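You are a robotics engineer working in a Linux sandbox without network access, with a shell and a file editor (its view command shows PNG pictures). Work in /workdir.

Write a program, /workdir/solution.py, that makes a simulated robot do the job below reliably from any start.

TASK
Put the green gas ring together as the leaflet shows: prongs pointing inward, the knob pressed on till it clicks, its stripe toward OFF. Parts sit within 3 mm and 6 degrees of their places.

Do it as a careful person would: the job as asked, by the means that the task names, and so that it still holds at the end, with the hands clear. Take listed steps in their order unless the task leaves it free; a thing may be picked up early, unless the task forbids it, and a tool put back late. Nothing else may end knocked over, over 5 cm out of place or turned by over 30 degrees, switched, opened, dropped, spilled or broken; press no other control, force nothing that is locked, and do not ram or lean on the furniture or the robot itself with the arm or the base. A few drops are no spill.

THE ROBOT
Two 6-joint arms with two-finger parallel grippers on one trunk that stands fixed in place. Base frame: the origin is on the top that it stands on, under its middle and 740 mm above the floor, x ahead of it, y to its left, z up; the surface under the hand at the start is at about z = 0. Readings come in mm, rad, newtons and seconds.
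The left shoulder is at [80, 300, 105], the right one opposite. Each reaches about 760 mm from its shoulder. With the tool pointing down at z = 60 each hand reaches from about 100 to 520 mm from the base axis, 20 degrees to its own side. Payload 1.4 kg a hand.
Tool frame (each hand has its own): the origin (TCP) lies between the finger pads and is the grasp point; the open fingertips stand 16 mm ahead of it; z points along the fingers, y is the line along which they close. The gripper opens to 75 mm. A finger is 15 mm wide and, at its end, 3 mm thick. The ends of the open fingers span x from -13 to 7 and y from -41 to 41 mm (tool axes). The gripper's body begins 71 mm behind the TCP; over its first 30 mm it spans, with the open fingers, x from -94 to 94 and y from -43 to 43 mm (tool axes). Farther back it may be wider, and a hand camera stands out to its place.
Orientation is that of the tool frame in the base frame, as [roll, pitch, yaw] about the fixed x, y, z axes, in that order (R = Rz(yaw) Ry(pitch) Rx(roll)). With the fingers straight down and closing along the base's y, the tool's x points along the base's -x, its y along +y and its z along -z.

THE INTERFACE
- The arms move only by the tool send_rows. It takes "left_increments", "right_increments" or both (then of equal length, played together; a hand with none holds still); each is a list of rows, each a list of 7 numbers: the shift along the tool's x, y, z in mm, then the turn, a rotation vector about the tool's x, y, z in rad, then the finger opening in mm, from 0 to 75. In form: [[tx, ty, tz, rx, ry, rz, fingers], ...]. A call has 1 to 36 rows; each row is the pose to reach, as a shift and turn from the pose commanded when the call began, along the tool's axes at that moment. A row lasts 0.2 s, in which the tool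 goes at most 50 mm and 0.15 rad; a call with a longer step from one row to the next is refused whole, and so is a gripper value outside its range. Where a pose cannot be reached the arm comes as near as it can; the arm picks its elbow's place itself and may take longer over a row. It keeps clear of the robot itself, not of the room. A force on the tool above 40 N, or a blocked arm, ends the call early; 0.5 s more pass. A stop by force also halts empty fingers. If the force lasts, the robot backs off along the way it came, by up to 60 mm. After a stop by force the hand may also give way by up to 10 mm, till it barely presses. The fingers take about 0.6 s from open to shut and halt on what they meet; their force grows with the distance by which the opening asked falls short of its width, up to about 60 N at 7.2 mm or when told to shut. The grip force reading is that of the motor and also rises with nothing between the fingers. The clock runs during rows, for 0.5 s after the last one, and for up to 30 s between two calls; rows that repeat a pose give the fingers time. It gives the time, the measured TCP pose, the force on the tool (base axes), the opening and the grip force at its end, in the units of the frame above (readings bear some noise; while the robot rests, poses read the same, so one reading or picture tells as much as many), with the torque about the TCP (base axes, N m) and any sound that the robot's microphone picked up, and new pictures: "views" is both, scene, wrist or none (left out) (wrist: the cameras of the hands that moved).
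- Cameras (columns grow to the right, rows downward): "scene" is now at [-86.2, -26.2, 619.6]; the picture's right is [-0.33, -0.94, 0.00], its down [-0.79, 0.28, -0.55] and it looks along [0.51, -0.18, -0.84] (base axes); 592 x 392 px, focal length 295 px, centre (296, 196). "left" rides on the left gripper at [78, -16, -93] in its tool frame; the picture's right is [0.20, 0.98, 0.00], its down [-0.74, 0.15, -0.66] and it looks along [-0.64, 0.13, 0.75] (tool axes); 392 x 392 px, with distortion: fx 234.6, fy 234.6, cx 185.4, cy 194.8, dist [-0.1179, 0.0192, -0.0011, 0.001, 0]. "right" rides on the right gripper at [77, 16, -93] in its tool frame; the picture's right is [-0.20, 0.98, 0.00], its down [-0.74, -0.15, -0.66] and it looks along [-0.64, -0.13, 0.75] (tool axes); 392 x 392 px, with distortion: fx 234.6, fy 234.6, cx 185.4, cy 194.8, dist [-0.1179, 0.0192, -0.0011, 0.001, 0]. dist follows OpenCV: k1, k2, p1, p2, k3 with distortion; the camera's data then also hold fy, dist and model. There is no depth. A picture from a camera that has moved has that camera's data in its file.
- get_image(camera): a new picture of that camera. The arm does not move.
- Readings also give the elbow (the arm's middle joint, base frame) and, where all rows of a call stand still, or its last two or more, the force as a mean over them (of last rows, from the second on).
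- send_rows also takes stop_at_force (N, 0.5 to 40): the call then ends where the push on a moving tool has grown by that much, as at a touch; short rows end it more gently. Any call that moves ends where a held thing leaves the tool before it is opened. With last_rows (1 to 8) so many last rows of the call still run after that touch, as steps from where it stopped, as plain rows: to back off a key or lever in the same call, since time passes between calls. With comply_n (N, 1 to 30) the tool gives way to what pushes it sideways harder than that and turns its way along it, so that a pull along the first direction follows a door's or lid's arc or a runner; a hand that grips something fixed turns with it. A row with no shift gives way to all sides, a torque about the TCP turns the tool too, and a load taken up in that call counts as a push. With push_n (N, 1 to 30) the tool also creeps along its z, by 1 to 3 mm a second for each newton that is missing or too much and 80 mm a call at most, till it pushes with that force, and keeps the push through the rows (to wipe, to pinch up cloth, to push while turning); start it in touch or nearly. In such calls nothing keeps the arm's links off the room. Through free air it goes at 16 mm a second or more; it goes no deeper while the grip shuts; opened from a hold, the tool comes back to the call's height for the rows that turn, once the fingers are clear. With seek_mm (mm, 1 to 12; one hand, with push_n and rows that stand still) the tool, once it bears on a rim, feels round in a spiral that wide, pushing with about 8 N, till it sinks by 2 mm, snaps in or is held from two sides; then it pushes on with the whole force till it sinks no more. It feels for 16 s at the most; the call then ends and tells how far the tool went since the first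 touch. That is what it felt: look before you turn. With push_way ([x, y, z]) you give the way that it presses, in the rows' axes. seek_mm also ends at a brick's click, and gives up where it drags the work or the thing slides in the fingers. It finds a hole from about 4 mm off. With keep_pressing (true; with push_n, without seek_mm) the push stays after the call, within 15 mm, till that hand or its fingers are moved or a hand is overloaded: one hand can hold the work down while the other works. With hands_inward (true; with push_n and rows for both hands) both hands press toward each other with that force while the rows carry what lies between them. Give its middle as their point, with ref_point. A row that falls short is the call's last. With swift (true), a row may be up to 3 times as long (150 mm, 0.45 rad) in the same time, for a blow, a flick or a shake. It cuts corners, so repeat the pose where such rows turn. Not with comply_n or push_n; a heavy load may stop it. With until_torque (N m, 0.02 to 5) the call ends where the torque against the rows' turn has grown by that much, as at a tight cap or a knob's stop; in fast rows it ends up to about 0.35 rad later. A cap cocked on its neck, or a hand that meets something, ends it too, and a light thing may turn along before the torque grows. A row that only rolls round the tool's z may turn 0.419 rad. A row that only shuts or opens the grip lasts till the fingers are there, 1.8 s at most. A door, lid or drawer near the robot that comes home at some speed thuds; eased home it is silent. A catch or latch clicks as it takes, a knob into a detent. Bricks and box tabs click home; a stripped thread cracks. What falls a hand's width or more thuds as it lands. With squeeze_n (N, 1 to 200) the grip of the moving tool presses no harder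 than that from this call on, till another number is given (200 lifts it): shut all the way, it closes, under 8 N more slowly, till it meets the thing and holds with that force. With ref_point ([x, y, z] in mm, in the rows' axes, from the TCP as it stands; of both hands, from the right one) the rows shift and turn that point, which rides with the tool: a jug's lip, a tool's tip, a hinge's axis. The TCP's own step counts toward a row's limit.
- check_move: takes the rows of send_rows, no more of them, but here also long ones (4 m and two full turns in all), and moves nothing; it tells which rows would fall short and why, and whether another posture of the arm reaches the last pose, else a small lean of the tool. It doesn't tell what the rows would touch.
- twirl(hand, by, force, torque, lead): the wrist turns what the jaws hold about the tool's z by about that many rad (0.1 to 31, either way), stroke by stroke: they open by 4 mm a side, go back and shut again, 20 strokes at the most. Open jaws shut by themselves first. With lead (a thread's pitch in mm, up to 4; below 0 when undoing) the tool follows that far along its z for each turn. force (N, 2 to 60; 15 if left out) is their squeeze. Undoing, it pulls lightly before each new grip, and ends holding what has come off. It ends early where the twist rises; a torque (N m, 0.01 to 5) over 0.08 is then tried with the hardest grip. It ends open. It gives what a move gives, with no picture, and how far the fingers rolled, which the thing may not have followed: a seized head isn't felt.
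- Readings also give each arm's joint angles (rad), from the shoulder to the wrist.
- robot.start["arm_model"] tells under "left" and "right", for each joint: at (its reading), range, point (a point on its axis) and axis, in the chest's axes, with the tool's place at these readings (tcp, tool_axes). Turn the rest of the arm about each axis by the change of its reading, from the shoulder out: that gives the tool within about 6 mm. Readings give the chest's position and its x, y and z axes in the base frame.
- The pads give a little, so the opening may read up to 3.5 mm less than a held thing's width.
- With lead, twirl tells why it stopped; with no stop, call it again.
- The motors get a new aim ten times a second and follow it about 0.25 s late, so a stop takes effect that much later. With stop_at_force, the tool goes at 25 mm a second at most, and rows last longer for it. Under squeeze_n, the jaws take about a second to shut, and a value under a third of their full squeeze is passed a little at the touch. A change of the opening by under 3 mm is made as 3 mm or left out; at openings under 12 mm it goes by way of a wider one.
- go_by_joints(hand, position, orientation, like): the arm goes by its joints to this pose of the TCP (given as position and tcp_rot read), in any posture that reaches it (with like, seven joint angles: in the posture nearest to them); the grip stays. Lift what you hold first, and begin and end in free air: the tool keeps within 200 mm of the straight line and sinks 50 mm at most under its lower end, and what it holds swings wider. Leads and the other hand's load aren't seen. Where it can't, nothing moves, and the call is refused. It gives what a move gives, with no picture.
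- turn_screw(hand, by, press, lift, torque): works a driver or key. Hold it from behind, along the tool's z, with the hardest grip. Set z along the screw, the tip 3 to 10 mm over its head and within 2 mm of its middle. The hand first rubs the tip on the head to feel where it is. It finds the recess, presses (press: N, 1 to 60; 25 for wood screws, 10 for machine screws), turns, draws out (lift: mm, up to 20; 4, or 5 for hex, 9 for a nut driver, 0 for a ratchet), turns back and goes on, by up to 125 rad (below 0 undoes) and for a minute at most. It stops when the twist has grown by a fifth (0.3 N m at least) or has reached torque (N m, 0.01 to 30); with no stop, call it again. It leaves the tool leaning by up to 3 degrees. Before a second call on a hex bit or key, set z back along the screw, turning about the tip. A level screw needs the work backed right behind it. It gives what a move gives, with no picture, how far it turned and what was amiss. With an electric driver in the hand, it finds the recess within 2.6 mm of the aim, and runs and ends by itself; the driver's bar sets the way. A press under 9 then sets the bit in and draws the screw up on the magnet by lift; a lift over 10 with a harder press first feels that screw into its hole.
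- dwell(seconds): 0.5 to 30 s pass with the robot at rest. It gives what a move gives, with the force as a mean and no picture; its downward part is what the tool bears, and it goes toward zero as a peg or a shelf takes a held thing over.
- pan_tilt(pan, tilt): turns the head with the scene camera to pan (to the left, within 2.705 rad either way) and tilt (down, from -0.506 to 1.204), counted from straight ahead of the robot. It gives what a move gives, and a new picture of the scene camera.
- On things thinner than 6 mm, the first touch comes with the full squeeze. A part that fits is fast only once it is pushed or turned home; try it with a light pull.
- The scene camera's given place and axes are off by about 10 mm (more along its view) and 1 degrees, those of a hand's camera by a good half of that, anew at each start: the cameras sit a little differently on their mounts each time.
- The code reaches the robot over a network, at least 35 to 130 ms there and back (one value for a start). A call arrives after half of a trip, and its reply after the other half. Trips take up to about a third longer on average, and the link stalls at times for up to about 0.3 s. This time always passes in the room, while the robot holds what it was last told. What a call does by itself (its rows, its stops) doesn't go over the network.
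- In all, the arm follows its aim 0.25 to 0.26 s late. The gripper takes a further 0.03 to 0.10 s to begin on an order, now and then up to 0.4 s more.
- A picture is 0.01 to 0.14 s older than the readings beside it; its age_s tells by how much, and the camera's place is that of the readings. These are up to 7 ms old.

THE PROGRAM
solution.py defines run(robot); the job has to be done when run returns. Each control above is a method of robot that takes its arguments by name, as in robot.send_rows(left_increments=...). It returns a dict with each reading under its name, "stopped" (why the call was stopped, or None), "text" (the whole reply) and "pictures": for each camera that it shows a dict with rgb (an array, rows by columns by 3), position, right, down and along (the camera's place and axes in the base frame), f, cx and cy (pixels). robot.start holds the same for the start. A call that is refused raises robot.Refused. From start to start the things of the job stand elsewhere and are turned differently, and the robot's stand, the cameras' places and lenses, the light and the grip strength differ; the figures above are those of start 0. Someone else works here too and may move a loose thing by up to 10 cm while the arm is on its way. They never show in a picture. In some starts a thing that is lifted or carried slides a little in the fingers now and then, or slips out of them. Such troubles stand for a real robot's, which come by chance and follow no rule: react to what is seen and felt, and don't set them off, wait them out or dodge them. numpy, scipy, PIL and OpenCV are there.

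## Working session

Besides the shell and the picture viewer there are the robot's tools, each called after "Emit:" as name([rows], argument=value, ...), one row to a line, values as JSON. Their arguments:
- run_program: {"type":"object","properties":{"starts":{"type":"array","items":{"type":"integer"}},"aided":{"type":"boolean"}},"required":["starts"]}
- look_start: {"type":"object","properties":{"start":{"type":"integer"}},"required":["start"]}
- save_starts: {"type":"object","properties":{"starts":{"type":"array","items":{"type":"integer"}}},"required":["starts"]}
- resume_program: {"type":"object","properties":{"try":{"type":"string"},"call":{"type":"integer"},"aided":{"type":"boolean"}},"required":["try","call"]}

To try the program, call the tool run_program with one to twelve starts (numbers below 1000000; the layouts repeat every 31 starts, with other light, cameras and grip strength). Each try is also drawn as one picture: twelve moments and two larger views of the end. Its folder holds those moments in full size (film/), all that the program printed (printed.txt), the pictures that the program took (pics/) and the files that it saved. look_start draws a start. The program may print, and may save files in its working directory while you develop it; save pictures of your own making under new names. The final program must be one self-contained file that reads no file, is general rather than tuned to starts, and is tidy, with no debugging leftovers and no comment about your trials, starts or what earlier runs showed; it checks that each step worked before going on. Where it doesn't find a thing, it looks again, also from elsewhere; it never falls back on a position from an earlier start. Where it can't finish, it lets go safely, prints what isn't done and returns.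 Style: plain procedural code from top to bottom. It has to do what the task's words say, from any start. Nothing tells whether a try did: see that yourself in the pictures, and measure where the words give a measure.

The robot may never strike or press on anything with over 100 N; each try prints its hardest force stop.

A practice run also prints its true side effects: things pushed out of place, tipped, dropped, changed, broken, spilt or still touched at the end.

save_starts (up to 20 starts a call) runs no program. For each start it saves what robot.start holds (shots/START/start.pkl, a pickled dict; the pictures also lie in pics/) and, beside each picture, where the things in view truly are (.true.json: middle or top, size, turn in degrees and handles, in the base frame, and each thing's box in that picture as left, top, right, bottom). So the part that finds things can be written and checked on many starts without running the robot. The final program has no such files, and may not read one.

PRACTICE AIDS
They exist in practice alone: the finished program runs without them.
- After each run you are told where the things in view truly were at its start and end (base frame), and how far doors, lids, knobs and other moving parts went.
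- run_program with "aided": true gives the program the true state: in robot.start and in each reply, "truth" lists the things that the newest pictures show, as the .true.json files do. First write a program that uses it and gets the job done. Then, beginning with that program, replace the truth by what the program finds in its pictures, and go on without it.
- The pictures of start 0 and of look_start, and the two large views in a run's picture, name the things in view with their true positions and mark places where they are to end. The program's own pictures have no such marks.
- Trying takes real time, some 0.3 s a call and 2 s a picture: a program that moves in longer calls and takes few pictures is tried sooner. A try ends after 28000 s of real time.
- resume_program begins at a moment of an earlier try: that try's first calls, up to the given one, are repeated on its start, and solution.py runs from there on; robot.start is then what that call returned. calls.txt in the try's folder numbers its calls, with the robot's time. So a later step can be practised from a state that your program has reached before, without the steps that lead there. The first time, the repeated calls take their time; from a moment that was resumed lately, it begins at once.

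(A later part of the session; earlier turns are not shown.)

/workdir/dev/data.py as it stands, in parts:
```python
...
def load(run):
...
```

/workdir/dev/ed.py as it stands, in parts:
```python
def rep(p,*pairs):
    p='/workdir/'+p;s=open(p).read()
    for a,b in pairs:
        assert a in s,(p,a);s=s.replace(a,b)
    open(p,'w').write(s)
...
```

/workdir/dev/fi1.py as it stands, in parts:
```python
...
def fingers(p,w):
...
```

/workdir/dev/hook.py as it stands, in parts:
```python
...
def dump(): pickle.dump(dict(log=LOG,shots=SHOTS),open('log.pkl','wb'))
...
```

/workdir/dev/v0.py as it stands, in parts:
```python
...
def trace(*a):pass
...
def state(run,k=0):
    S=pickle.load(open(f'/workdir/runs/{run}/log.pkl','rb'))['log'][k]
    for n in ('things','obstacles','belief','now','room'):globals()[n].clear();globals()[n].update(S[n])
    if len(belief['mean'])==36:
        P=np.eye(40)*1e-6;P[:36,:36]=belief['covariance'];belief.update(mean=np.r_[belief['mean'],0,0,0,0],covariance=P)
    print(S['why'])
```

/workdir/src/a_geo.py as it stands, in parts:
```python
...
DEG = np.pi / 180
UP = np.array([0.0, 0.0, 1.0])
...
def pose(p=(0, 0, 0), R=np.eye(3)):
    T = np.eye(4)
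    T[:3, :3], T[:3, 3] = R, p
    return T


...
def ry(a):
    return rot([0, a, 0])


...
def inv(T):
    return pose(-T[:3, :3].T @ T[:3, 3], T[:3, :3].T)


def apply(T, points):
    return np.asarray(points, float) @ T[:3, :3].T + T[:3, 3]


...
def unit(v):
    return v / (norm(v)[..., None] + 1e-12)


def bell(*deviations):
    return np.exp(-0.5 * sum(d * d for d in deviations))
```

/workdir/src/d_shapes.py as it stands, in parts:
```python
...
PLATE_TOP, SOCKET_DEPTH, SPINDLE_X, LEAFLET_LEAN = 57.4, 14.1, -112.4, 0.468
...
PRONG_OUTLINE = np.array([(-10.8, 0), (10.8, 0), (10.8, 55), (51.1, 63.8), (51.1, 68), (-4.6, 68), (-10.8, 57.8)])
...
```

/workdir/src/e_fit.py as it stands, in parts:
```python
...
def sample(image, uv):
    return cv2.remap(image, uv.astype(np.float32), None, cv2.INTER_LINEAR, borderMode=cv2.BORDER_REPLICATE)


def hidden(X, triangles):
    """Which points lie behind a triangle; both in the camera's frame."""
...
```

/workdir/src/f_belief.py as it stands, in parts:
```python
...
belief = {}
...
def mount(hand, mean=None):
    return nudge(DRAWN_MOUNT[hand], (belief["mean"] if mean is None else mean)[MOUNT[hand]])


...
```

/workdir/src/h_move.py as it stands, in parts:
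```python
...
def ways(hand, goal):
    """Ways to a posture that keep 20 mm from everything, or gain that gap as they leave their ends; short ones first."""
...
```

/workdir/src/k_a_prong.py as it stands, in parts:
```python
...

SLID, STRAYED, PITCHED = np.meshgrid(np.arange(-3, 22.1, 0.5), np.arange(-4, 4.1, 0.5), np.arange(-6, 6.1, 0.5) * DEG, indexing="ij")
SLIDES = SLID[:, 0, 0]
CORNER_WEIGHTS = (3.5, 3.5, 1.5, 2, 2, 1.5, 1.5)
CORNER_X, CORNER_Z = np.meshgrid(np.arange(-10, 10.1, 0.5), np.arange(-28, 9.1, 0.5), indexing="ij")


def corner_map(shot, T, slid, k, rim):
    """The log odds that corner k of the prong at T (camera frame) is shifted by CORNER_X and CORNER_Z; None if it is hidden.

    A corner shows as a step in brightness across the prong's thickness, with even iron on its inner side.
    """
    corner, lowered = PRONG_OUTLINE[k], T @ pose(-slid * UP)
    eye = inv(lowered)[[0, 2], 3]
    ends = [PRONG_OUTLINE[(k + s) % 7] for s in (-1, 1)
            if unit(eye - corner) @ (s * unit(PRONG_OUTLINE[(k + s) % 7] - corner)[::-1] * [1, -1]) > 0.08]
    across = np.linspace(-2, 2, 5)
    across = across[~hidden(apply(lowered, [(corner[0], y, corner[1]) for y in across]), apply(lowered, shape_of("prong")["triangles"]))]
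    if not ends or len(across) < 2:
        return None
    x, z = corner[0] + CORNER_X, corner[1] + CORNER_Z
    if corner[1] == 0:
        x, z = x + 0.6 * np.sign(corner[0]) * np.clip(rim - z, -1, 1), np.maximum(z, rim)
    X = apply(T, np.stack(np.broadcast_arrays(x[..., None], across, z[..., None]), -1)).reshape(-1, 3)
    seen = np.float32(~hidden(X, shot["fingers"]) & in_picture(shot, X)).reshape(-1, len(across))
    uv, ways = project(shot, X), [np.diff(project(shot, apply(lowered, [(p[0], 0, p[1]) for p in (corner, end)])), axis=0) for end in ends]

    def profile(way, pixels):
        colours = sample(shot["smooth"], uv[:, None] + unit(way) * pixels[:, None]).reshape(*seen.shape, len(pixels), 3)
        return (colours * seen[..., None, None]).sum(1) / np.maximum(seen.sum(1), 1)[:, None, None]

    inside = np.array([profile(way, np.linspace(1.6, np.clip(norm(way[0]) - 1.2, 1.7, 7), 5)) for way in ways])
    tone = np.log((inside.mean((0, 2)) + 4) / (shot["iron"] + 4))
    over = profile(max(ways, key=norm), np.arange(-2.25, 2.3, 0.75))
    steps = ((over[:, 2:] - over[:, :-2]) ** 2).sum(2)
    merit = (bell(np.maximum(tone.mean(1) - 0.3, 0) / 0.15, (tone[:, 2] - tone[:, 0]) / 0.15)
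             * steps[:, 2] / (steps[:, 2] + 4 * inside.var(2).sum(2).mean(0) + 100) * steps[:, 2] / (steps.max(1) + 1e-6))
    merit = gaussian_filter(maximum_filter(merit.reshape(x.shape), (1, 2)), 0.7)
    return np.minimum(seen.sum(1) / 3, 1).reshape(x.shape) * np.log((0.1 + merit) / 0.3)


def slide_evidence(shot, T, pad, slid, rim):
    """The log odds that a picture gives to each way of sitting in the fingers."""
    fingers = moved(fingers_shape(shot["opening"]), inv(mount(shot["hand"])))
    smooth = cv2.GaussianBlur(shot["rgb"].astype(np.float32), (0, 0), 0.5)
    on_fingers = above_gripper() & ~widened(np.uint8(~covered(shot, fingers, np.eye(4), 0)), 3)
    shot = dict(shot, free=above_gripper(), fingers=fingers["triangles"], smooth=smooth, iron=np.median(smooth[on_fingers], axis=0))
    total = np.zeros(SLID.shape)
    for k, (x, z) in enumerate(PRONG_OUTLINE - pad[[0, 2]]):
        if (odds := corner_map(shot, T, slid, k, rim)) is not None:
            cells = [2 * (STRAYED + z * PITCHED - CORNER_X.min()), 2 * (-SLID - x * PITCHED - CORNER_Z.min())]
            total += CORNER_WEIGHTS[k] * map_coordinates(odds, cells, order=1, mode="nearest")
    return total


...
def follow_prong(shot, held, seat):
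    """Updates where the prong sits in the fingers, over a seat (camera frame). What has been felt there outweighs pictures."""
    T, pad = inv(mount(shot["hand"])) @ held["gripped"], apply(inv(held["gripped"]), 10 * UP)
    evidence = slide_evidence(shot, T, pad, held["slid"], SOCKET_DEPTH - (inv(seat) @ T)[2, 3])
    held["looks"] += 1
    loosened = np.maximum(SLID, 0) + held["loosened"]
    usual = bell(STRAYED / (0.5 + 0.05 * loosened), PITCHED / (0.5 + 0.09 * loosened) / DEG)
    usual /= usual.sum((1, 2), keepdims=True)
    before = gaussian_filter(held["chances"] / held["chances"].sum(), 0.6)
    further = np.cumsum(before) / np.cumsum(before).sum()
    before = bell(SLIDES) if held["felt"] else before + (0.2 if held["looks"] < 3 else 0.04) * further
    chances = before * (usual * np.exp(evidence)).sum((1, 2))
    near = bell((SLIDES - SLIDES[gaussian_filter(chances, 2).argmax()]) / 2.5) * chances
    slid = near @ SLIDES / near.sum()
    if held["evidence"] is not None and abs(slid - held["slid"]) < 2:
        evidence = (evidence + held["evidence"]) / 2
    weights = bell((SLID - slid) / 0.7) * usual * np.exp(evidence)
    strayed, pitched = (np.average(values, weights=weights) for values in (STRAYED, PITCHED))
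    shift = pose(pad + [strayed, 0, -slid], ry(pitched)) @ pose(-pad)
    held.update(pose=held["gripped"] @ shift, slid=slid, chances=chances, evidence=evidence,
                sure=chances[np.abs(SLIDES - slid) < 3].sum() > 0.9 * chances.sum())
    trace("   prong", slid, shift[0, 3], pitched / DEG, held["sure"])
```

```bash
cd /workdir/dev; export OMP_NUM_THREADS=1 OPENBLAS_NUM_THREADS=1; cat > q60.py <<'E'
exec(open('v0.py').read())
import sys,re
SLID, STRAYED, PITCHED = np.meshgrid(np.arange(-8, 8.1, 0.5), np.arange(-4, 4.1, 0.5), np.arange(-16, 16.1, 0.5) * DEG, indexing="ij")
CORNER_X, CORNER_Z = np.meshgrid(np.arange(-18, 18.1, 0.5), np.arange(-24, 24.1, 0.5), indexing="ij")
for run in ['032_start%d'%k for k in (186,187,191,193,195,196,197,204)]:
    state(run,-1)
    L=open(f'../runs/{run}/trace.txt').read().split('\n')
    i=[k for k,l in enumerate(L) if 'INJECT' in l][0];n0=int(L[i].split()[1][1:])
    leg=[l for l in L[:i] if 'LEG' in l][-1]
    S=pickle.load(open(f'../runs/{run}/log.pkl','rb'))['shots']
    true=S[n0]['held']['pose'];print(run,leg,L[i], 'turn', np.sign(true[0,0]))
    for n in range(n0+1,n0+16):
        s=S[n]
        if not s.get('held'):break
        B=s['held']['pose'];shot=s['shot'];hand=shot['hand']
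        pad=apply(inv(B),10*UP)
        d=inv(B)@true;p=np.arctan2(d[0,2],d[0,0]);sh=apply(d,pad)-pad
        ev=slide_evidence(shot,inv(mount(hand))@B,pad,0,-30)
        # knows the foot's height (felt): foot's lowest corner z equal to the true one
        footz=np.minimum(*[-SLID-(x-pad[0])*np.sin(PITCHED)+pad[2]*(1-np.cos(PITCHED)) for x in(-10.8,10.8)])
        tz=min(apply(d,[x,0,0])[2] for x in(-10.8,10.8))
        out=[]
        for pr in (bell(SLID/4,STRAYED/2,PITCHED/DEG/10),bell((footz-tz)/1,STRAYED/2,PITCHED/DEG/10)):
            w=pr*np.exp(ev);w/=w.sum();k=np.unravel_index(w.argmax(),w.shape)
            m=(w*PITCHED).sum();out.append('est %5.1f %5.1f %5.1f sd %.1f ev %.1f'%(SLID[k],STRAYED[k],PITCHED[k]/DEG,np.sqrt((w*(PITCHED-m)**2).sum())/DEG,ev[k]))
        print('  #%d true %5.1f %5.1f %5.1f |'%(n,-sh[2],sh[0],p/DEG),*out,sep='  ')
E
timeout 550 python3 q60.py 2>&1 | cut -c1-150
```

```text
end
032_start186 712 #107 LEG prong 3 right 1.53 16 7 stove [62. 62.] 728 #110 INJECT pitch 10 turn 1.0
Traceback (most recent call last):
  File "/workdir/dev/q60.py", line 18, in <module>
    ev=slide_evidence(shot,inv(mount(hand))@B,pad,0,-30)
  File "/workdir/src/k_a_prong.py", line 53, in slide_evidence
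    if (odds := corner_map(shot, T, slid, k, rim)) is not None:
                ~~~~~~~~~~^^^^^^^^^^^^^^^^^^^^^^^
  File "/workdir/src/k_a_prong.py", line 35, in corner_map
    inside = np.array([profile(way, np.linspace(1.6, np.clip(norm(way[0]) - 1.2, 1.7, 7), 5)) for way in ways])
                       ~~~~~~~^^^^^^^^^^^^^^^^^^^^^^^^^^^^^^^^^^^^^^^^^^^^^^^^^^^^^^^^^^^^^^^
  File "/workdir/src/k_a_prong.py", line 32, in profile
    colours = sample(shot["smooth"], uv[:, None] + unit(way) * pixels[:, None]).reshape(*seen.shape, len(pixels), 3)
              ~~~~~~^^^^^^^^^^^^^^^^^^^^^^^^^^^^^^^^^^^^^^^^^^^^^^^^^^^^^^^^^^^
  File "/workdir/src/e_fit.py", line 18, in sample
    return cv2.remap(image, uv.astype(np.float32), None, cv2.INTER_LINEAR, borderMode=cv2.BORDER_REPLICATE)
           ~~~~~~~~~^^^^^^^^^^^^^^^^^^^^^^^^^^^^^^^^^^^^^^^^^^^^^^^^^^^^^^^^^^^^^^^^^^^^^^^^^^^^^^^^^^^^^^^
cv2.error: OpenCV(4.12.0) /io/opencv/modules/imgproc/src/imgwarp.cpp:1713: error: (-215:Assertion failed) dst.cols < SHRT_MAX && dst.rows < SHRT_MAX &
```

```bash
cd /workdir/dev; export OMP_NUM_THREADS=1 OPENBLAS_NUM_THREADS=1; sed -i 's/np.arange(-18, 18.1, 0.5), np.arange(-24, 24.1, 0.5)/np.arange(-17, 17.1, 0.5), np.arange(-22, 22.1, 0.5)/' q60.py; timeout 550 python3 q60.py 2>&1 | cut -c1-150
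```

```text
end
032_start186 712 #107 LEG prong 3 right 1.53 16 7 stove [62. 62.] 728 #110 INJECT pitch 10 turn 1.0
  #111 true  -0.0   0.0  10.0 |  est   0.5  -1.5  10.5 sd 1.0 ev 9.3  est   0.0  -1.0  10.5 sd 0.6 ev 9.1
  #112 true  -0.2   0.0   9.9 |  est   0.0  -1.5  10.5 sd 1.1 ev 9.2  est   0.0  -1.5  10.5 sd 0.6 ev 9.2
  #113 true  -0.1   0.0  10.0 |  est   0.0  -1.0  10.5 sd 0.9 ev 9.4  est   0.0  -1.0  10.5 sd 0.6 ev 9.4
  #114 true  -0.5   0.0   9.8 |  est   0.0  -1.5  10.0 sd 0.9 ev 9.5  est   0.0  -1.5  10.0 sd 0.6 ev 9.5
  #115 true  -0.5   0.0   9.8 |  est   3.5  -0.5   6.5 sd 3.9 ev 7.3  est   0.0   0.5   0.0 sd 4.1 ev 4.5
  #116 true   1.8  -0.3  10.0 |  est   2.0  -1.5  10.5 sd 1.3 ev 9.1  est   2.0  -1.5  10.5 sd 0.7 ev 9.1
  #117 true   3.7  -0.1   9.4 |  est   4.0  -1.0   9.5 sd 2.4 ev 7.8  est   4.0  -1.0   9.5 sd 1.0 ev 7.8
  #118 true   3.2   0.1   9.5 |  est   3.5  -0.5   9.5 sd 2.2 ev 7.7  est   3.5  -0.5   9.5 sd 0.9 ev 7.7
  #119 true   0.9  -0.5   9.5 |  est   4.5   0.0   6.0 sd 4.0 ev 7.0  est   1.0  -1.0   9.5 sd 4.5 ev 5.1
  #120 true  -0.1  -0.2   9.7 |  est   0.0  -1.0  10.0 sd 0.9 ev 9.2  est   0.0  -1.0  10.0 sd 0.6 ev 9.2
  #121 true   3.7  -0.0   9.4 |  est   4.0  -1.0   9.5 sd 1.9 ev 8.6  est   4.0  -1.0   9.5 sd 0.9 ev 8.6
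  #122 true   3.3   0.1   9.4 |  est   3.5  -1.0  10.0 sd 1.4 ev 9.2  est   3.5  -1.0  10.0 sd 0.6 ev 9.2
  #123 true   3.7  -0.0   9.3 |  est   4.0   0.0   9.0 sd 3.5 ev 8.7  est   4.0   0.0   9.0 sd 3.0 ev 8.7
  #124 true  -0.6  -0.5  10.1 |  est  -0.5  -1.5  10.5 sd 3.0 ev 8.2  est  -0.5  -1.5  10.5 sd 0.9 ev 8.2
  #125 true   3.5   0.0   9.4 |  est   3.5  -1.0  10.0 sd 1.5 ev 9.0  est   3.5  -1.0  10.0 sd 0.6 ev 9.0
end
032_start187 649 #89 LEG prong 1 left 2.28 0 7 stove [-62.  62.] 684 #93 INJECT pitch 12 turn -1.0
  #94 true  -0.0   0.0  12.0 |  est   2.0   2.0  13.0 sd 3.5 ev 7.4  est   0.5   1.5  12.5 sd 2.7 ev 6.3
  #95 true  -0.8   0.2  12.0 |  est   1.5   2.5  13.0 sd 3.8 ev 7.2  est   0.0   1.5  12.5 sd 2.9 ev 5.8
  #96 true  -1.2   0.1  12.1 |  est   0.0   1.5  13.0 sd 2.5 ev 6.6  est   0.0   1.5  13.0 sd 2.5 ev 6.6
  #97 true  -0.6  -0.0  12.1 |  est   2.0   2.5  13.0 sd 3.0 ev 6.8  est   0.0   1.5  12.5 sd 2.5 ev 5.3
  #98 true  -0.7   0.2  12.0 |  est   2.0   2.5  13.0 sd 3.5 ev 6.9  est   0.0   1.5  12.5 sd 2.9 ev 5.8
  #99 true  -0.9  -0.0  12.2 |  est   1.0   2.0  13.0 sd 2.6 ev 7.0  est   0.0   1.5  12.5 sd 2.5 ev 5.7
  #100 true  -0.8   0.1  12.1 |  est   2.0   2.5  13.0 sd 2.9 ev 6.8  est   0.0   1.5  12.5 sd 2.8 ev 5.6
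  #101 true  -0.5  -0.0  12.0 |  est   2.5   2.5  13.5 sd 4.8 ev 7.3  est   0.5   1.5  12.5 sd 2.9 ev 5.6
  #102 true  -1.3   0.3  12.4 |  est   1.0   2.5  13.5 sd 3.5 ev 6.9  est   0.0   2.0  13.0 sd 3.7 ev 6.5
  #103 true   0.3  -0.2  12.1 |  est   2.5   2.0  13.0 sd 2.7 ev 6.5  est   1.5   1.5  13.0 sd 2.6 ev 5.6
  #104 true  -0.8   0.1  12.2 |  est   1.0   2.0  13.0 sd 3.5 ev 6.9  est   0.0   1.5  12.5 sd 2.7 ev 5.5
  #105 true  -2.8   2.2  11.6 |  est  -8.0   1.0  10.5 sd 5.2 ev 6.6  est  -3.0   2.0  14.5 sd 5.4 ev 5.7
  #106 true  -0.3   0.2  11.9 |  est   2.0   2.5  13.0 sd 2.9 ev 6.9  est   1.0   2.0  12.5 sd 3.0 ev 6.3
  #107 true  -0.4   0.1  12.0 |  est   1.5   2.0  13.0 sd 3.6 ev 6.5  est   0.5   1.5  12.5 sd 3.1 ev 5.6
  #108 true  -0.8   0.5  12.1 |  est   1.5   2.5  13.5 sd 3.0 ev 7.1  est   0.5   2.0  13.5 sd 3.1 ev 6.4
end
032_start191 721 #99 LEG prong 1 left 2.29 8 7 stove [-62. -62.] 750 #102 INJECT pitch 12 turn -1.0
  #103 true  -0.0  -0.0  12.0 |  est  -3.5   2.5  -4.5 sd 8.2 ev -3.2  est   0.0  -0.5 -13.5 sd 9.7 ev -4.8
  #104 true   1.5  -0.6  11.8 |  est  -3.0   0.0  15.5 sd 7.5 ev 0.3  est   2.5   0.5   5.0 sd 4.5 ev -1.5
  #105 true   2.1  -0.6  11.9 |  est   1.5  -1.5   6.0 sd 7.8 ev -0.1  est   2.0  -1.0   6.0 sd 4.6 ev -0.4
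  #106 true  -2.5   0.5  12.0 |  est  -5.5   1.0  -1.5 sd 7.6 ev -2.2  est  -2.0  -1.5  -9.0 sd 6.7 ev -3.6
  #107 true  -2.3   0.3  12.2 |  est  -5.0   0.5   0.0 sd 7.7 ev -2.0  est  -2.0   3.5  -2.0 sd 7.5 ev -2.4
  #108 true  -2.7   0.6  12.1 |  est  -2.0   2.0   2.5 sd 6.8 ev -0.3  est  -2.0   2.0   2.5 sd 4.0 ev -0.3
  #109 true  -1.7   0.0  12.5 |  est   0.0   1.0   6.0 sd 7.9 ev -2.1  est  -0.5   0.5   5.5 sd 7.1 ev -2.4
  #110 true  -3.1   0.8  12.1 |  est   2.5  -2.0 -15.0 sd 7.9 ev -0.3  est  -2.5   4.0  -0.5 sd 6.4 ev -1.0
  #111 true  -2.7   0.7  11.9 |  est   1.5  -3.5 -13.0 sd 6.6 ev 2.1  est  -2.0   0.5  -3.0 sd 4.4 ev -1.0
  #112 true  -1.5  -0.4  13.2 |  est  -1.0   0.0   5.5 sd 7.9 ev -2.5  est  -1.0   0.0   5.5 sd 6.6 ev -2.5
  #113 true  -2.5   0.3  12.3 |  est  -4.5   1.5   0.0 sd 6.7 ev 0.1  est  -2.0  -1.5  -7.5 sd 6.0 ev -2.5
  #114 true  -1.7   0.4  12.0 |  est  -6.5  -0.5  -1.0 sd 6.5 ev -1.1  est  -2.5  -4.0 -10.5 sd 6.7 ev -1.1
  #115 true  -1.6  -0.4  12.7 |  est   7.0  -2.5 -10.5 sd 7.8 ev 0.5  est  -1.0  -0.5   6.0 sd 6.4 ev -2.4
  #116 true  -2.3   0.6  11.8 |  est  -5.5  -0.5   1.0 sd 6.9 ev -0.8  est  -2.5   3.0   0.0 sd 5.8 ev -1.3
  #117 true  -1.3   0.1  12.0 |  est  -2.0   0.0   4.0 sd 7.2 ev -0.7  est  -0.5   2.0   3.0 sd 4.7 ev -0.9
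end
032_start193 642 #73 LEG prong 0 right 2.18 0 7 stove [ 62. -62.] 666 #76 INJECT pitch 12 turn -1.0
  #77 true  -0.0   0.0  12.0 |  est  -2.0   0.0  11.0 sd 6.4 ev 3.8  est  -0.5   0.5  11.0 sd 4.6 ev 3.5
  #78 true  -0.1  -0.0  12.0 |  est  -1.0   0.5  11.0 sd 4.2 ev 3.5  est  -0.5   0.5  11.5 sd 3.2 ev 3.4
  #79 true   0.4  -0.1  12.0 |  est  -1.0   0.0  11.0 sd 7.8 ev 3.6  est   0.5   1.0  11.5 sd 7.1 ev 3.6
  #80 true   0.3  -0.1  12.1 |  est   0.5   1.0  12.0 sd 3.1 ev 4.1  est   0.5   1.0  12.0 sd 2.7 ev 4.1
  #81 true   0.4  -0.1  12.0 |  est  -1.0   0.0  11.0 sd 3.7 ev 3.4  est   0.5   1.0  11.5 sd 3.2 ev 3.5
  #82 true   0.1  -0.0  12.0 |  est  -1.5   0.0  11.0 sd 6.7 ev 3.9  est   0.0   1.0  11.5 sd 6.4 ev 3.7
  #83 true  -1.0   1.2  11.4 |  est  -2.0   1.5  10.5 sd 4.4 ev 3.2  est  -1.0   2.0  10.5 sd 3.7 ev 3.0
  #84 true  -0.1   0.2  11.8 |  est  -0.5   1.0  11.0 sd 4.0 ev 3.8  est  -0.5   1.0  11.0 sd 3.2 ev 3.8
  #85 true   0.2  -0.0  11.9 |  est  -1.5   0.0  11.0 sd 4.8 ev 3.5  est  -0.5   0.5  11.0 sd 4.3 ev 3.5
  #86 true  -0.9   1.3  11.1 |  est  -1.5   1.5  11.5 sd 3.9 ev 3.6  est  -1.5   1.5  11.5 sd 3.3 ev 3.6
  #87 true   0.2   0.5  11.6 |  est  -0.5   1.0  11.0 sd 3.7 ev 3.8  est  -0.5   1.0  11.0 sd 3.6 ev 3.8
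  #88 true   0.3  -0.0  11.9 |  est  -0.5   0.5  11.0 sd 3.5 ev 3.6  est   0.5   1.0  11.5 sd 3.1 ev 3.5
  #89 true   0.0  -0.0  12.0 |  est  -1.0   0.5  11.0 sd 3.6 ev 3.7  est   0.0   1.0  11.5 sd 3.1 ev 3.7
  #90 true   0.2  -0.0  12.0 |  est  -1.5   0.0  11.0 sd 8.2 ev 3.7  est  -0.5   0.5  11.0 sd 7.7 ev 3.6
  #91 true   0.1  -0.9  12.9 |  est   0.0   0.0  12.5 sd 3.0 ev 3.6  est   0.0   0.0  12.5 sd 2.7 ev 3.6
end
032_start195 581 #82 LEG prong 1 left 2.22 8 7 stove [-62.  62.] 605 #86 INJECT pitch 10 turn -1.0
  #87 true   0.0  -0.0  10.0 |  est  -1.0   1.5   9.5 sd 3.5 ev 6.1  est  -0.5   2.0  10.0 sd 2.5 ev 6.2
  #88 true  -0.3   0.1  10.0 |  est  -1.5   1.5   9.5 sd 5.8 ev 6.1  est  -1.0   2.0  10.0 sd 4.5 ev 6.2
  #89 true  -0.5  -0.1  10.1 |  est  -1.5   1.5  10.0 sd 3.9 ev 6.3  est  -1.0   2.0  10.0 sd 2.8 ev 6.2
  #90 true  -0.7  -0.0  10.1 |  est  -1.5   1.5  10.0 sd 3.3 ev 6.1  est  -1.0   2.0  10.0 sd 2.1 ev 6.1
  #91 true  -0.3   0.1  10.0 |  est  -1.5   1.5   9.5 sd 5.6 ev 6.1  est  -1.0   2.0  10.0 sd 4.2 ev 6.2
  #92 true  -0.6  -0.1  10.2 |  est  -1.5   1.5  10.0 sd 3.8 ev 6.2  est  -1.0   2.0  10.0 sd 2.7 ev 6.3
  #93 true  -1.3   0.5   9.8 |  est  -2.5   2.0   9.5 sd 4.1 ev 5.9  est  -1.5   2.5  10.0 sd 2.9 ev 5.8
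end
032_start196 714 #93 LEG prong 3 right 2.14 16 7 stove [-62. -62.] 738 #97 INJECT pitch 12 turn -1.0
  #98 true  -0.0   0.0  12.0 |  est   0.5  -0.5  11.5 sd 3.4 ev 3.3  est   0.5  -0.5  11.5 sd 2.3 ev 3.3
  #99 true  -1.9   0.4  12.0 |  est  -1.0   0.0  11.5 sd 4.7 ev 2.2  est  -1.5  -0.5  11.0 sd 3.1 ev 2.2
  #100 true  -2.7   0.8  11.7 |  est  -2.0   0.5  11.5 sd 4.3 ev 2.5  est  -3.0  -0.5  10.5 sd 2.6 ev 2.3
  #101 true  -2.0   0.5  11.9 |  est  -1.5   0.0  11.0 sd 4.2 ev 2.6  est  -2.0  -0.5  11.0 sd 2.7 ev 2.6
  #102 true  -1.8   0.4  12.0 |  est  -1.5  -0.5  11.0 sd 4.9 ev 2.5  est  -1.5  -0.5  11.0 sd 3.1 ev 2.5
  #103 true  -2.4   0.5  11.8 |  est  -1.0  -0.5  14.5 sd 4.0 ev 2.5  est  -2.0   0.0  11.5 sd 2.7 ev 2.0
  #104 true  -2.1   0.5  11.7 |  est  -1.5   0.0  11.0 sd 4.1 ev 2.9  est  -2.0  -0.5  11.0 sd 2.5 ev 2.8
  #105 true  -2.0   0.4  11.8 |  est  -1.5   0.0  11.5 sd 5.3 ev 2.3  est  -2.0  -0.5  11.0 sd 3.5 ev 2.4
  #106 true  -1.9   0.2  11.9 |  est  -1.5  -0.5  11.0 sd 3.9 ev 2.5  est  -1.5  -0.5  11.0 sd 2.6 ev 2.5
  #107 true  -2.0   0.3  11.9 |  est  -1.0   0.0  11.5 sd 4.1 ev 2.7  est  -1.5  -0.5  11.0 sd 2.6 ev 2.7
  #108 true  -2.0   0.3  11.8 |  est  -1.5  -0.5  11.0 sd 5.1 ev 2.7  est  -1.5  -0.5  11.0 sd 2.8 ev 2.7
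  #109 true  -1.9   0.2  11.8 |  est  -1.5  -0.5  11.0 sd 3.9 ev 2.8  est  -1.5  -0.5  11.0 sd 2.6 ev 2.8
  #110 true  -2.0   0.3  11.9 |  est  -1.0   0.0  11.5 sd 4.1 ev 2.7  est  -2.0  -0.5  11.0 sd 2.5 ev 2.5
  #111 true  -1.8   0.4  12.0 |  est  -2.0  -1.0  11.0 sd 4.3 ev 3.1  est  -2.0  -1.0  11.0 sd 2.7 ev 3.1
  #112 true  -2.4   0.7  11.7 |  est  -1.5   0.5  11.5 sd 4.2 ev 3.0  est  -2.0   0.0  11.0 sd 2.6 ev 2.8
end
032_start197 736 #97 LEG prong 2 left 1.69 8 7 stove [62. 62.] 755 #100 INJECT pitch 12 turn 1.0
  #101 true  -0.0   0.0  12.0 |  est  -1.5  -1.5  14.0 sd 1.0 ev 8.3  est  -0.5  -2.5  13.5 sd 0.7 ev 8.2
  #102 true   3.2  -0.7  12.0 |  est   1.5  -1.5  13.5 sd 2.8 ev 8.1  est   2.5  -3.0  13.5 sd 3.1 ev 8.4
  #103 true   2.5  -0.7  12.2 |  est   1.0  -2.5  14.0 sd 1.5 ev 8.9  est   1.5  -3.0  14.0 sd 1.0 ev 9.0
  #104 true   2.7  -0.6  12.2 |  est   1.0  -2.0  14.0 sd 3.2 ev 7.8  est   1.5  -2.5  14.0 sd 2.5 ev 7.7
  #105 true   4.9  -1.0  12.0 |  est   3.0  -2.0  13.5 sd 4.9 ev 8.1  est   4.0  -3.0  13.5 sd 6.3 ev 8.2
  #106 true   4.9  -1.0  12.4 |  est   2.5  -1.5  14.0 sd 3.0 ev 8.2  est   3.5  -2.5  14.0 sd 2.7 ev 8.4
  #107 true   5.9  -1.2  12.0 |  est   4.5   1.0  11.0 sd 6.5 ev 7.2  est   5.0   0.5  11.0 sd 8.3 ev 6.6
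  #108 true   4.9  -0.9  12.3 |  est   3.0  -2.0  14.0 sd 2.6 ev 8.6  est   4.0  -3.0  14.0 sd 1.0 ev 8.5
  #109 true   6.8  -0.3  11.3 |  est   5.0  -1.0  12.5 sd 7.3 ev 7.2  est   6.0  -2.0  12.5 sd 8.1 ev 7.2
  #110 true   2.6  -0.8  12.7 |  est   0.0  -1.0  14.5 sd 10.1 ev 5.4  est   1.0  -2.0  14.5 sd 10.6 ev 5.0
  #111 true   5.5  -0.9  12.0 |  est   3.5   1.0  12.0 sd 8.4 ev 7.1  est   4.5   0.0  12.0 sd 9.4 ev 6.3
  #112 true   5.4  -0.8  12.0 |  est   3.5  -2.0  14.0 sd 3.3 ev 8.1  est   4.5  -3.0  14.0 sd 3.3 ev 8.5
  #113 true   6.6  -0.2  11.1 |  est   4.5   1.0  11.5 sd 4.5 ev 8.6  est   5.5   0.0  11.5 sd 6.7 ev 7.9
  #114 true   5.1  -1.1  12.0 |  est   3.5  -2.0  13.5 sd 3.0 ev 8.3  est   4.0  -2.5  13.5 sd 2.7 ev 8.5
  #115 true   4.6  -1.6  13.0 |  est   2.5   1.0  12.5 sd 7.5 ev 7.4  est   3.5   0.0  12.5 sd 9.0 ev 6.7
end
032_start204 572 #78 LEG prong 3 left 1.83 8 7 stove [-62.  62.] 587 #81 INJECT pitch 12 turn -1.0
  #82 true  -0.0   0.0  12.0 |  est  -1.5   2.5  12.5 sd 4.1 ev 6.9  est  -0.5   3.0  12.5 sd 4.1 ev 6.9
  #83 true   3.6  -0.8  12.0 |  est   2.0   1.5  12.5 sd 3.2 ev 6.4  est   2.5   2.0  12.5 sd 4.6 ev 6.6
  #84 true   2.6  -0.1  11.6 |  est   1.5   2.5  12.0 sd 4.8 ev 6.7  est   2.0   3.0  12.5 sd 5.8 ev 6.7
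  #85 true   3.1  -0.4  11.8 |  est   1.0   1.5  12.0 sd 2.9 ev 6.5  est   2.5   2.5  12.5 sd 4.5 ev 6.4
  #86 true   3.3  -0.7  12.0 |  est   1.5   1.5  12.5 sd 3.1 ev 6.8  est   2.5   2.0  13.0 sd 4.6 ev 6.8
  #87 true   2.9  -0.6  11.9 |  est   0.0   1.0  12.0 sd 3.3 ev 6.7  est   1.5   2.0  12.0 sd 5.7 ev 6.6
  #88 true   3.2  -0.7  11.9 |  est   1.5   1.5  12.0 sd 3.6 ev 6.6  est   2.0   2.0  12.5 sd 5.1 ev 6.7
  #89 true   3.1  -0.7  11.9 |  est   0.5   1.0  11.5 sd 2.9 ev 7.0  est   3.5   3.0  13.0 sd 5.2 ev 6.5
  #90 true   2.9  -0.4  11.6 |  est   1.0   2.0  12.0 sd 4.9 ev 6.5  est   2.0   2.5  12.0 sd 6.7 ev 6.6
  #91 true   3.6  -0.7  11.9 |  est  -0.5   0.0  11.0 sd 2.9 ev 6.7  est   3.0   2.5  12.5 sd 5.0 ev 6.6
  #92 true   3.0  -0.5  11.7 |  est   1.0   1.5  12.0 sd 3.7 ev 7.0  est   2.0   2.0  12.5 sd 5.4 ev 6.7
  #93 true   1.8  -0.4  12.0 |  est  -0.5   1.5  12.0 sd 3.6 ev 6.6  est   1.0   2.5  12.5 sd 4.6 ev 6.6
  #94 true   1.3   0.4  11.4 |  est   0.0   3.0  12.0 sd 5.7 ev 6.6  est   3.0  -2.0   0.0 sd 6.3 ev 4.8
  #95 true   0.6   1.4  10.9 |  est  -6.5   0.0   9.0 sd 4.7 ev 6.1  est  -0.5   4.0  11.5 sd 6.0 ev 6.1
  #96 true   1.5   0.2  11.5 |  est  -1.0   2.0  11.5 sd 5.0 ev 6.7  est   0.5   3.0  12.0 sd 5.8 ev 6.8
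```

```bash
cd /workdir/dev; export OMP_NUM_THREADS=1 OPENBLAS_NUM_THREADS=1; cat ed.py; sed -n 1,60p ../src/e_fit.py; cat > e1.py <<'E'
from ed import *
rep('src/k_a_prong.py',
('''SLID, STRAYED, PITCHED = np.meshgrid(np.arange(-3, 22.1, 0.5), np.arange(-4, 4.1, 0.5), np.arange(-6, 6.1, 0.5) * DEG, indexing="ij")
SLIDES = SLID[:, 0, 0]
CORNER_WEIGHTS = (3.5, 3.5, 1.5, 2, 2, 1.5, 1.5)
CORNER_X, CORNER_Z = np.meshgrid(np.arange(-10, 10.1, 0.5), np.arange(-28, 9.1, 0.5), indexing="ij")
''','''# Ways to sit: how far it has slid down and strayed along its arm, in mm, and by how many degrees it has swung round the pads.
SLIPS, SWINGS = np.mgrid[-3:22.1:0.5, -4:4.1:0.5, -6:6.1:0.5], np.mgrid[-5:5.1:0.5, -6:6.1:0.5, -24:24.1:0.5]
SLIDES = SLIPS[0, :, 0, 0]
CORNER_WEIGHTS = (3.5, 3.5, 1.5, 2, 2, 1.5, 1.5)
'''),
('''def corner_map(shot, T, slid, k, rim):
    """The log odds that corner k of the prong at T (camera frame) is shifted by CORNER_X and CORNER_Z; None if it is hidden.
''','''def corner_odds(shot, T, slid, k, rim, places):
    """The log odds that corner k of the prong lies at these x and z in the frame T (camera frame); zero if it is hidden.
'''),
('''        return None
    x, z = corner[0] + CORNER_X, corner[1] + CORNER_Z
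''','''        return 0
    low, high = (np.array([bound(p) + margin for p in places]) for bound, margin in ((np.min, -1), (np.max, 1)))
    x, z = np.mgrid[low[0]:high[0]:0.5, low[1]:high[1]:0.5]
'''),
('''        colours = sample(shot["smooth"], uv[:, None] + unit(way) * pixels[:, None]).reshape(*seen.shape, len(pixels), 3)
''','''        along = uv[:, None] + unit(way) * pixels[:, None]
        colours = sample(shot["smooth"], along.reshape(len(x), -1, 2)).reshape(*seen.shape, len(pixels), 3)
'''),
('''    return np.minimum(seen.sum(1) / 3, 1).reshape(x.shape) * np.log((0.1 + merit) / 0.3)
''','''    odds = np.minimum(seen.sum(1) / 3, 1).reshape(x.shape) * np.log((0.1 + merit) / 0.3)
    return map_coordinates(odds, [2 * (p - start) for p, start in zip(places, low)], order=1, mode="nearest")
'''),
('''def slide_evidence(shot, T, pad, slid, rim):
    """The log odds that a picture gives to each way of sitting in the fingers."""
''','''def prong_evidence(shot, held, seat, ways):
    """The log odds that a picture gives to these ways of sitting in the fingers, over a seat (camera frame)."""
    T, pad = inv(mount(shot["hand"])) @ held["gripped"], pad_of(held)[[0, 2]]
    rim = SOCKET_DEPTH - (inv(seat) @ T)[2, 3]
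'''),
('''    total = np.zeros(SLID.shape)
    for k, (x, z) in enumerate(PRONG_OUTLINE - pad[[0, 2]]):
        if (odds := corner_map(shot, T, slid, k, rim)) is not None:
            cells = [2 * (STRAYED + z * PITCHED - CORNER_X.min()), 2 * (-SLID - x * PITCHED - CORNER_Z.min())]
            total += CORNER_WEIGHTS[k] * map_coordinates(odds, cells, order=1, mode="nearest")
    return total
''','''    total, cos, sin = np.zeros(ways[0].shape), np.cos(ways[2] * DEG), np.sin(ways[2] * DEG)
    for k, (x, z) in enumerate(PRONG_OUTLINE - pad):
        places = pad[0] + ways[1] + x * cos + z * sin, pad[1] - ways[0] + z * cos - x * sin
        total += CORNER_WEIGHTS[k] * corner_odds(shot, T, held["slid"], k, rim, places)
    return total


def pad_of(held):
    return apply(inv(held["gripped"]), 10 * UP)


def slipped(held, slid, strayed, swung):
    return held["gripped"] @ pose(pad_of(held) + [strayed, 0, -slid], ry(swung * DEG)) @ pose(-pad_of(held))
'''),
('''    T, pad = inv(mount(shot["hand"])) @ held["gripped"], apply(inv(held["gripped"]), 10 * UP)
    evidence = slide_evidence(shot, T, pad, held["slid"], SOCKET_DEPTH - (inv(seat) @ T)[2, 3])
    held["looks"] += 1
    loosened = np.maximum(SLID, 0) + held["loosened"]
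    usual = bell(STRAYED / (0.5 + 0.05 * loosened), PITCHED / (0.5 + 0.09 * loosened) / DEG)
''','''    evidence = prong_evidence(shot, held, seat, SLIPS)
    held["looks"] += 1
    loosened = np.maximum(SLIPS[0], 0) + held["loosened"]
    usual = bell(SLIPS[1] / (0.5 + 0.05 * loosened), SLIPS[2] / (0.5 + 0.09 * loosened))
'''),
('''    weights = bell((SLID - slid) / 0.7) * usual * np.exp(evidence)
    strayed, pitched = (np.average(values, weights=weights) for values in (STRAYED, PITCHED))
    shift = pose(pad + [strayed, 0, -slid], ry(pitched)) @ pose(-pad)
    held.update(pose=held["gripped"] @ shift, slid=slid, chances=chances, evidence=evidence,
''','''    weights = bell((SLIPS[0] - slid) / 0.7) * usual * np.exp(evidence)
    strayed, swung = (np.average(values, weights=weights) for values in SLIPS[1:])
    held.update(pose=slipped(held, slid, strayed, swung), slid=slid, chances=chances, evidence=evidence,
'''),
('''trace("   prong", slid, shift[0, 3], pitched / DEG, held["sure"])''','''trace("   prong", slid, strayed, swung, held["sure"])'''))
E
python3 e1.py
```

```text
def rep(p,*pairs):
    p='/workdir/'+p;s=open(p).read()
    for a,b in pairs:
        assert a in s,(p,a);s=s.replace(a,b)
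    open(p,'w').write(s)
def cut(p,a,b,new):
    p='/workdir/'+p;s=open(p).read();i=s.index(a);j=s.index(b,i) if b else len(s)
    open(p,'w').write(s[:i]+new+s[j:])
# ---------------------------------------------------------------------------
# Fitting a shape to a picture
# ---------------------------------------------------------------------------

def project(picture, X):
    """Pixels of points given in the camera's frame."""
    z = np.maximum(X[..., 2], 1.0)
    x, y = X[..., 0] / z, X[..., 1] / z
    if "dist" in picture:
        k1, k2, p1, p2, _ = picture["dist"]
        r2 = np.minimum(x * x + y * y, 2.5)
        k = 1 + k1 * r2 + k2 * r2 * r2
        x, y = x * k + 2 * p1 * x * y + p2 * (r2 + 2 * x * x), y * k + p1 * (r2 + 2 * y * y) + 2 * p2 * x * y
    return np.stack([picture["f"] * x + picture["cx"], picture.get("fy", picture["f"]) * y + picture["cy"]], -1)


def sample(image, uv):
    return cv2.remap(image, uv.astype(np.float32), None, cv2.INTER_LINEAR, borderMode=cv2.BORDER_REPLICATE)


def hidden(X, triangles):
    """Which points lie behind a triangle; both in the camera's frame."""
    a, b, c = triangles.astype(np.float32).transpose(1, 0, 2)
    n = unit(np.cross(b - a, c - a))
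    depth = (n * a).sum(1)
    a, b, c, n, depth = (v[depth < 0] for v in (a, b, c, n, depth))
    X = X.astype(np.float32)
    behind = X @ n.T < depth - 0.25
    for p, q in ((a, b), (b, c), (c, a)):
        behind &= X @ np.cross(p, q).T <= 0
    return behind.any(1)


def in_picture(shot, X):
    """Which points (camera frame) fall on free pixels."""
    height, width = shot["free"].shape
    u, v = np.moveaxis(project(shot, X).round().astype(int), -1, 0)
    inside = (X[..., 2] > 30) & (norm(X[..., :2]) < 1.5 * X[..., 2]) & (u > 2) & (v > 2) & (u < width - 3) & (v < height - 3)
    return inside & shot["free"][v.clip(0, height - 1), u.clip(0, width - 1)]


def visible_edges(shot, shape, T, blockers=(), cropped=True):
    """The edge points of a shape at T (camera frame) that show, with their contrast's sign (0: either)."""
    E = shape["edges"]
    X = apply(T, E[:, :3])
    ray = unit(X) @ T[:3, :3]
    left, right = -(E[:, 6:9] * ray).sum(1), -(E[:, 9:12] * ray).sum(1)
    sharp = (E[:, 6:9] * E[:, 9:12]).sum(1) < 0.85
    outline = (left > 0) != (right > 0)
    crease = (left > 0) & (right > 0) & (sharp | (E[:, 12] != E[:, 13]))
    sign = np.where(outline & (E[:, 12] == E[:, 13]), np.sign(left) * E[:, 12], E[:, 12] - E[:, 13])
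    if shape.get("plain"):
        crease &= sign != 0
    index = np.flatnonzero(outline | crease)
    if cropped:
        index = index[in_picture(shot, X[index])]
    index = index[~hidden(X[index], np.concatenate([apply(T, shape["triangles"]), *blockers]))]
    scale = norm(np.cross(E[index, 3:6], ray[index])) * shot["f"] / norm(X[index])
    return {"index": index, "points": E[index, :3], "along": E[index, 3:6], "sign": np.sign(sign[index]),
            "weight": E[index, 14] * np.minimum(scale, 1.5)}
```

```bash
cd /workdir/dev; export OMP_NUM_THREADS=1 OPENBLAS_NUM_THREADS=1; cat > q61.py <<'E'
exec(open('v0.py').read())
import sys,re
part=int(sys.argv[1]);OUT=[]
runs=sorted(glob.glob('/workdir/runs/02[6-9]*')+glob.glob('/workdir/runs/03*'))
for d in runs[part::2]:
    run=d.split('/')[-1]
    try:
        D=pickle.load(open(d+'/log.pkl','rb'));L=open(d+'/trace.txt').read().split('\n')
    except Exception as e:continue
    belief.update(D['log'][-1]['belief'])
    if len(belief['mean'])==36:belief['mean']=np.r_[belief['mean'],0,0,0,0]
    S=D['shots'];leg=False;inj=0;tilt=None;cnt=0
    for l in L:
        w=l.split()
        if len(w)<3:continue
        if w[2]=='LEG':leg=w[3]=='prong' and ' 62 ' not in l[:l.rfind('[')] and '21.6' not in l;inj=0;tilt=None;cnt=0
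        if w[2]=='INJECT' and w[3]=='pitch':inj=int(w[4])
        if w[2]=='true':tilt=float(l.split(']')[-1].split()[0])
        if leg and w[2]=='align' and tilt is not None:
            v=np.array(re.findall(r'\[(.*?)\]',l)[-1].split(),float);n=int(w[1][1:])
            if abs(v[2]-21)<7 and np.hypot(v[3],v[4])<2 and S[n].get('held') and cnt<(6 if inj or tilt>4 else 1):
                cnt+=1;s=S[n];B=s['held']['pose'];t=time.time()
                seat=inv(mount(s['shot']['hand']))@B@pose(-v[2]*UP)
                ev=prong_evidence(s['shot'],dict(gripped=B,slid=0),seat,SWINGS)
                OUT.append((run,n,inj,tilt,np.sign(B[0,0]),ev.astype(np.float16),time.time()-t))
pickle.dump(OUT,open(f'/tmp/q61_{part}.pkl','wb'));print(len(OUT),np.mean([o[-1] for o in OUT]))
E
(timeout 560 python3 q61.py 0 & timeout 560 python3 q61.py 1; wait) 2>&1 | tail
```

```text
192 0.11103502785166104
207 0.10607337606125984
```

```bash
cd /workdir/dev; export OMP_NUM_THREADS=1 OPENBLAS_NUM_THREADS=1; cat > q62.py <<'E'
exec(open('v0.py').read())
R=pickle.load(open('/tmp/q61_0.pkl','rb'))+pickle.load(open('/tmp/q61_1.pkl','rb'))
def pr(a,b,c):
    p=bell(SWINGS[0]/a,SWINGS[1]/b,SWINGS[2]/c);return p/p.sum()
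N=pr(1.5,1,1.5);W=pr(1.8,2,12)*(abs(SWINGS[2])>4);W/=W.sum()
rows=[]
for run,n,inj,tilt,turn,ev,_ in R:
    e=np.exp(ev.astype(float));w=W*e;bf=np.log(w.sum()/(N*e).sum())
    k=gaussian_filter(w,1).argmax()
    rows.append((run,n,inj,tilt,turn,bf,SWINGS.reshape(3,-1)[:,k],ev.ravel()[k]))
nor=[r for r in rows if r[3]<=3 and not r[2]]
print(len(nor),np.percentile([r[5] for r in nor],[10,50,80,90,95,99]))
for r in sorted(nor,key=lambda r:-r[5])[:22]:print('N',r[0],r[1],r[3],r[4],'%.1f'%r[5],r[6],r[7])
last=None
for r in rows:
    if r[3]>3 or r[2]:
        if r[0]!=last:print('\nS',r[0],r[2],r[4],end=' ');last=r[0]
        print('#%d t%.0f:%.1f/%.0f'%(r[1],r[3],r[5],r[6][2]),end=' ')
E
python3 q62.py
```

```text
283 [-6.33 -3.09 -1.12 -0.2   0.78  1.68]
N 031_start181 119 2.0 -1.0 3.5 [ 1.5 -0.5 13. ] 2.887
N 030_start152 80 0.0 -1.0 2.7 [ 1.5 -1.5  5.5] 3.785
N 028_start94 127 1.0 -1.0 2.2 [ 1.5 -1.   5. ] 4.176
N 030_start137 74 0.0 -1.0 1.6 [ 1.5 -2.5  7. ] 3.094
N 027_start65 96 1.0 -1.0 1.5 [ 2.5 -2.5 17. ] 2.885
N 032_start197 86 1.0 -1.0 1.5 [ 1.5 -1.   5. ] 6.14
N 030_start151 118 1.0 -1.0 1.4 [ 1. -1.  6.] 4.125
N 032_start193 142 1.0 -1.0 1.4 [-1.  0. -9.] -1.232
N 032_start200 123 1.0 -1.0 1.3 [ 1.  -0.5  8.5] 2.959
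N 028_start93 94 1.0 -1.0 1.3 [-0.5  1.5 10. ] 2.691
N 027_start2 109 0.0 -1.0 1.2 [ 1.  -2.5 14. ] 4.28
N 031_start163 69 0.0 -1.0 1.1 [ 2.  -1.5  9. ] 4.2
N 028_start115 101 2.0 -1.0 1.1 [ 1.  -1.5  5. ] 3.826
N 027_start79 106 0.0 -1.0 1.0 [ 1.  -2.5 11. ] 4.367
N 031_start177 109 0.0 -1.0 0.8 [ 0.5 -2.   9. ] 2.484
N 032_start199 67 1.0 -1.0 0.8 [ 2.  -1.5 15.5] 2.12
N 027_start70 73 1.0 -1.0 0.8 [-2.   1.5 10. ] 2.484
N 031_start163 115 0.0 -1.0 0.7 [ 2.  -1.5  9.5] 2.988
N 031_start181 111 2.0 -1.0 0.3 [ 3.  -0.5  5. ] 3.45
N 031_start159 71 0.0 -1.0 0.2 [ 0.  -0.5 16. ] 3.535
N 031_start176 90 0.0 -1.0 0.2 [ 0.  -0.5 10. ] 2.447
N 031_start157 87 3.0 -1.0 0.1 [-1.5  1.   7. ] 2.582

S 031_start173 0 1.0 #76 t9:-1.1/8 #77 t9:6.6/9 #79 t9:4.2/8 #80 t10:0.9/10 #83 t10:1.0/10 #85 t8:1.7/8 #106 t7:0.8/6 #114 t13:5.8/14 #116 t14:1.1/14 #129 t17:-0.8/7 #130 t17:-1.9/-19 #132 t16:-0.9/-16 #143 t17:-1.3/7 #153 t17:-1.8/-16 #165 t19:1.8/17 #167 t17:2.7/-16 
S 032_start186 10 1.0 #115 t9:-1.1/6 #116 t10:4.8/10 #119 t10:0.0/10 #123 t9:-0.7/8 #124 t10:5.4/10 #128 t9:1.3/10 
S 032_start191 0 -1.0 #64 t18:2.0/6 #66 t16:-1.2/14 #68 t16:-2.1/4 #69 t15:-2.1/-24 #106 t53:2.2/-18 #107 t54:2.3/-18 #110 t52:2.1/-18 #113 t53:2.0/-18 #114 t53:1.4/-20 #116 t52:1.2/-16 
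S 032_start193 12 -1.0 #78 t12:3.7/12 #79 t12:3.7/12 #81 t12:4.7/12 #82 t13:2.2/13 #84 t12:4.1/12 #87 t12:4.8/12 
S 032_start196 12 -1.0 #99 t13:4.0/16 #101 t13:4.3/14 #102 t13:4.1/14 #104 t13:4.6/13 #107 t13:5.2/14 #110 t13:5.3/14 
S 032_start204 12 -1.0 #83 t11:5.7/12 #85 t12:6.4/12 #86 t12:6.2/12 #88 t12:5.4/12 #90 t12:5.0/12 #92 t12:5.7/12 #110 t47:0.4/-24 #112 t47:0.3/-7 #113 t48:0.3/-24 #115 t47:1.9/-7 
S 027_start23 0 1.0 #77 t7:5.1/8 #79 t7:4.1/7 #80 t8:5.7/8 #82 t7:2.7/6 #84 t5:1.6/5 
S 028_start97 0 -1.0 #92 t26:0.3/-6 #94 t27:-2.8/-4 #95 t24:2.5/-6 #97 t25:-1.8/-5 #99 t23:-0.2/-6 #100 t22:1.0/-5 #132 t63:1.4/-17 #135 t60:0.0/-17 #138 t61:-1.1/-16 #139 t62:-2.4/18 #142 t65:1.4/-17 #143 t63:0.9/-18 #162 t56:0.7/-8 #163 t58:1.4/-22 #164 t58:1.8/-18 #166 t57:0.1/-19 #169 t60:1.2/-5 #172 t59:1.0/-5 #191 t52:0.8/7 #192 t51:-0.4/4 #194 t55:-0.2/11 #197 t53:1.4/12 #201 t55:-1.5/12 #202 t53:0.1/-5 
S 030_start137 0 1.0 #91 t4:-2.2/4 
S 031_start172 0 1.0 #92 t5:0.1/5 #93 t5:0.6/5 #94 t5:0.9/5 #95 t6:0.3/5 #97 t5:0.6/5 #98 t5:1.0/5 
S 031_start181 0 1.0 #98 t4:-3.5/4 
S 032_start187 12 -1.0 #95 t12:5.4/13 #97 t13:6.6/13 #98 t13:6.0/13 #100 t13:7.2/13 #103 t13:8.3/13 #106 t13:7.3/13 #138 t4:0.2/7 
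S 032_start192 0 -1.0 #100 t4:-1.1/4 
S 032_start195 10 -1.0 #88 t10:2.6/10 #90 t10:3.7/11 #91 t10:2.8/10 #93 t10:2.5/10 
S 032_start197 12 1.0 #104 t14:6.3/14 #105 t14:3.9/14 #107 t14:1.5/11 #109 t13:0.9/12 #110 t15:5.2/14 #111 t14:3.1/12 
S 032_start200 10 -1.0 #110 t11:-1.6/-5 #112 t12:0.4/6 
S 032_start206 8 -1.0 #104 t8:-3.1/9 #115 t69:2.3/-14 #116 t69:0.8/-12 #119 t67:1.1/-14 #120 t68:0.9/-13 
```

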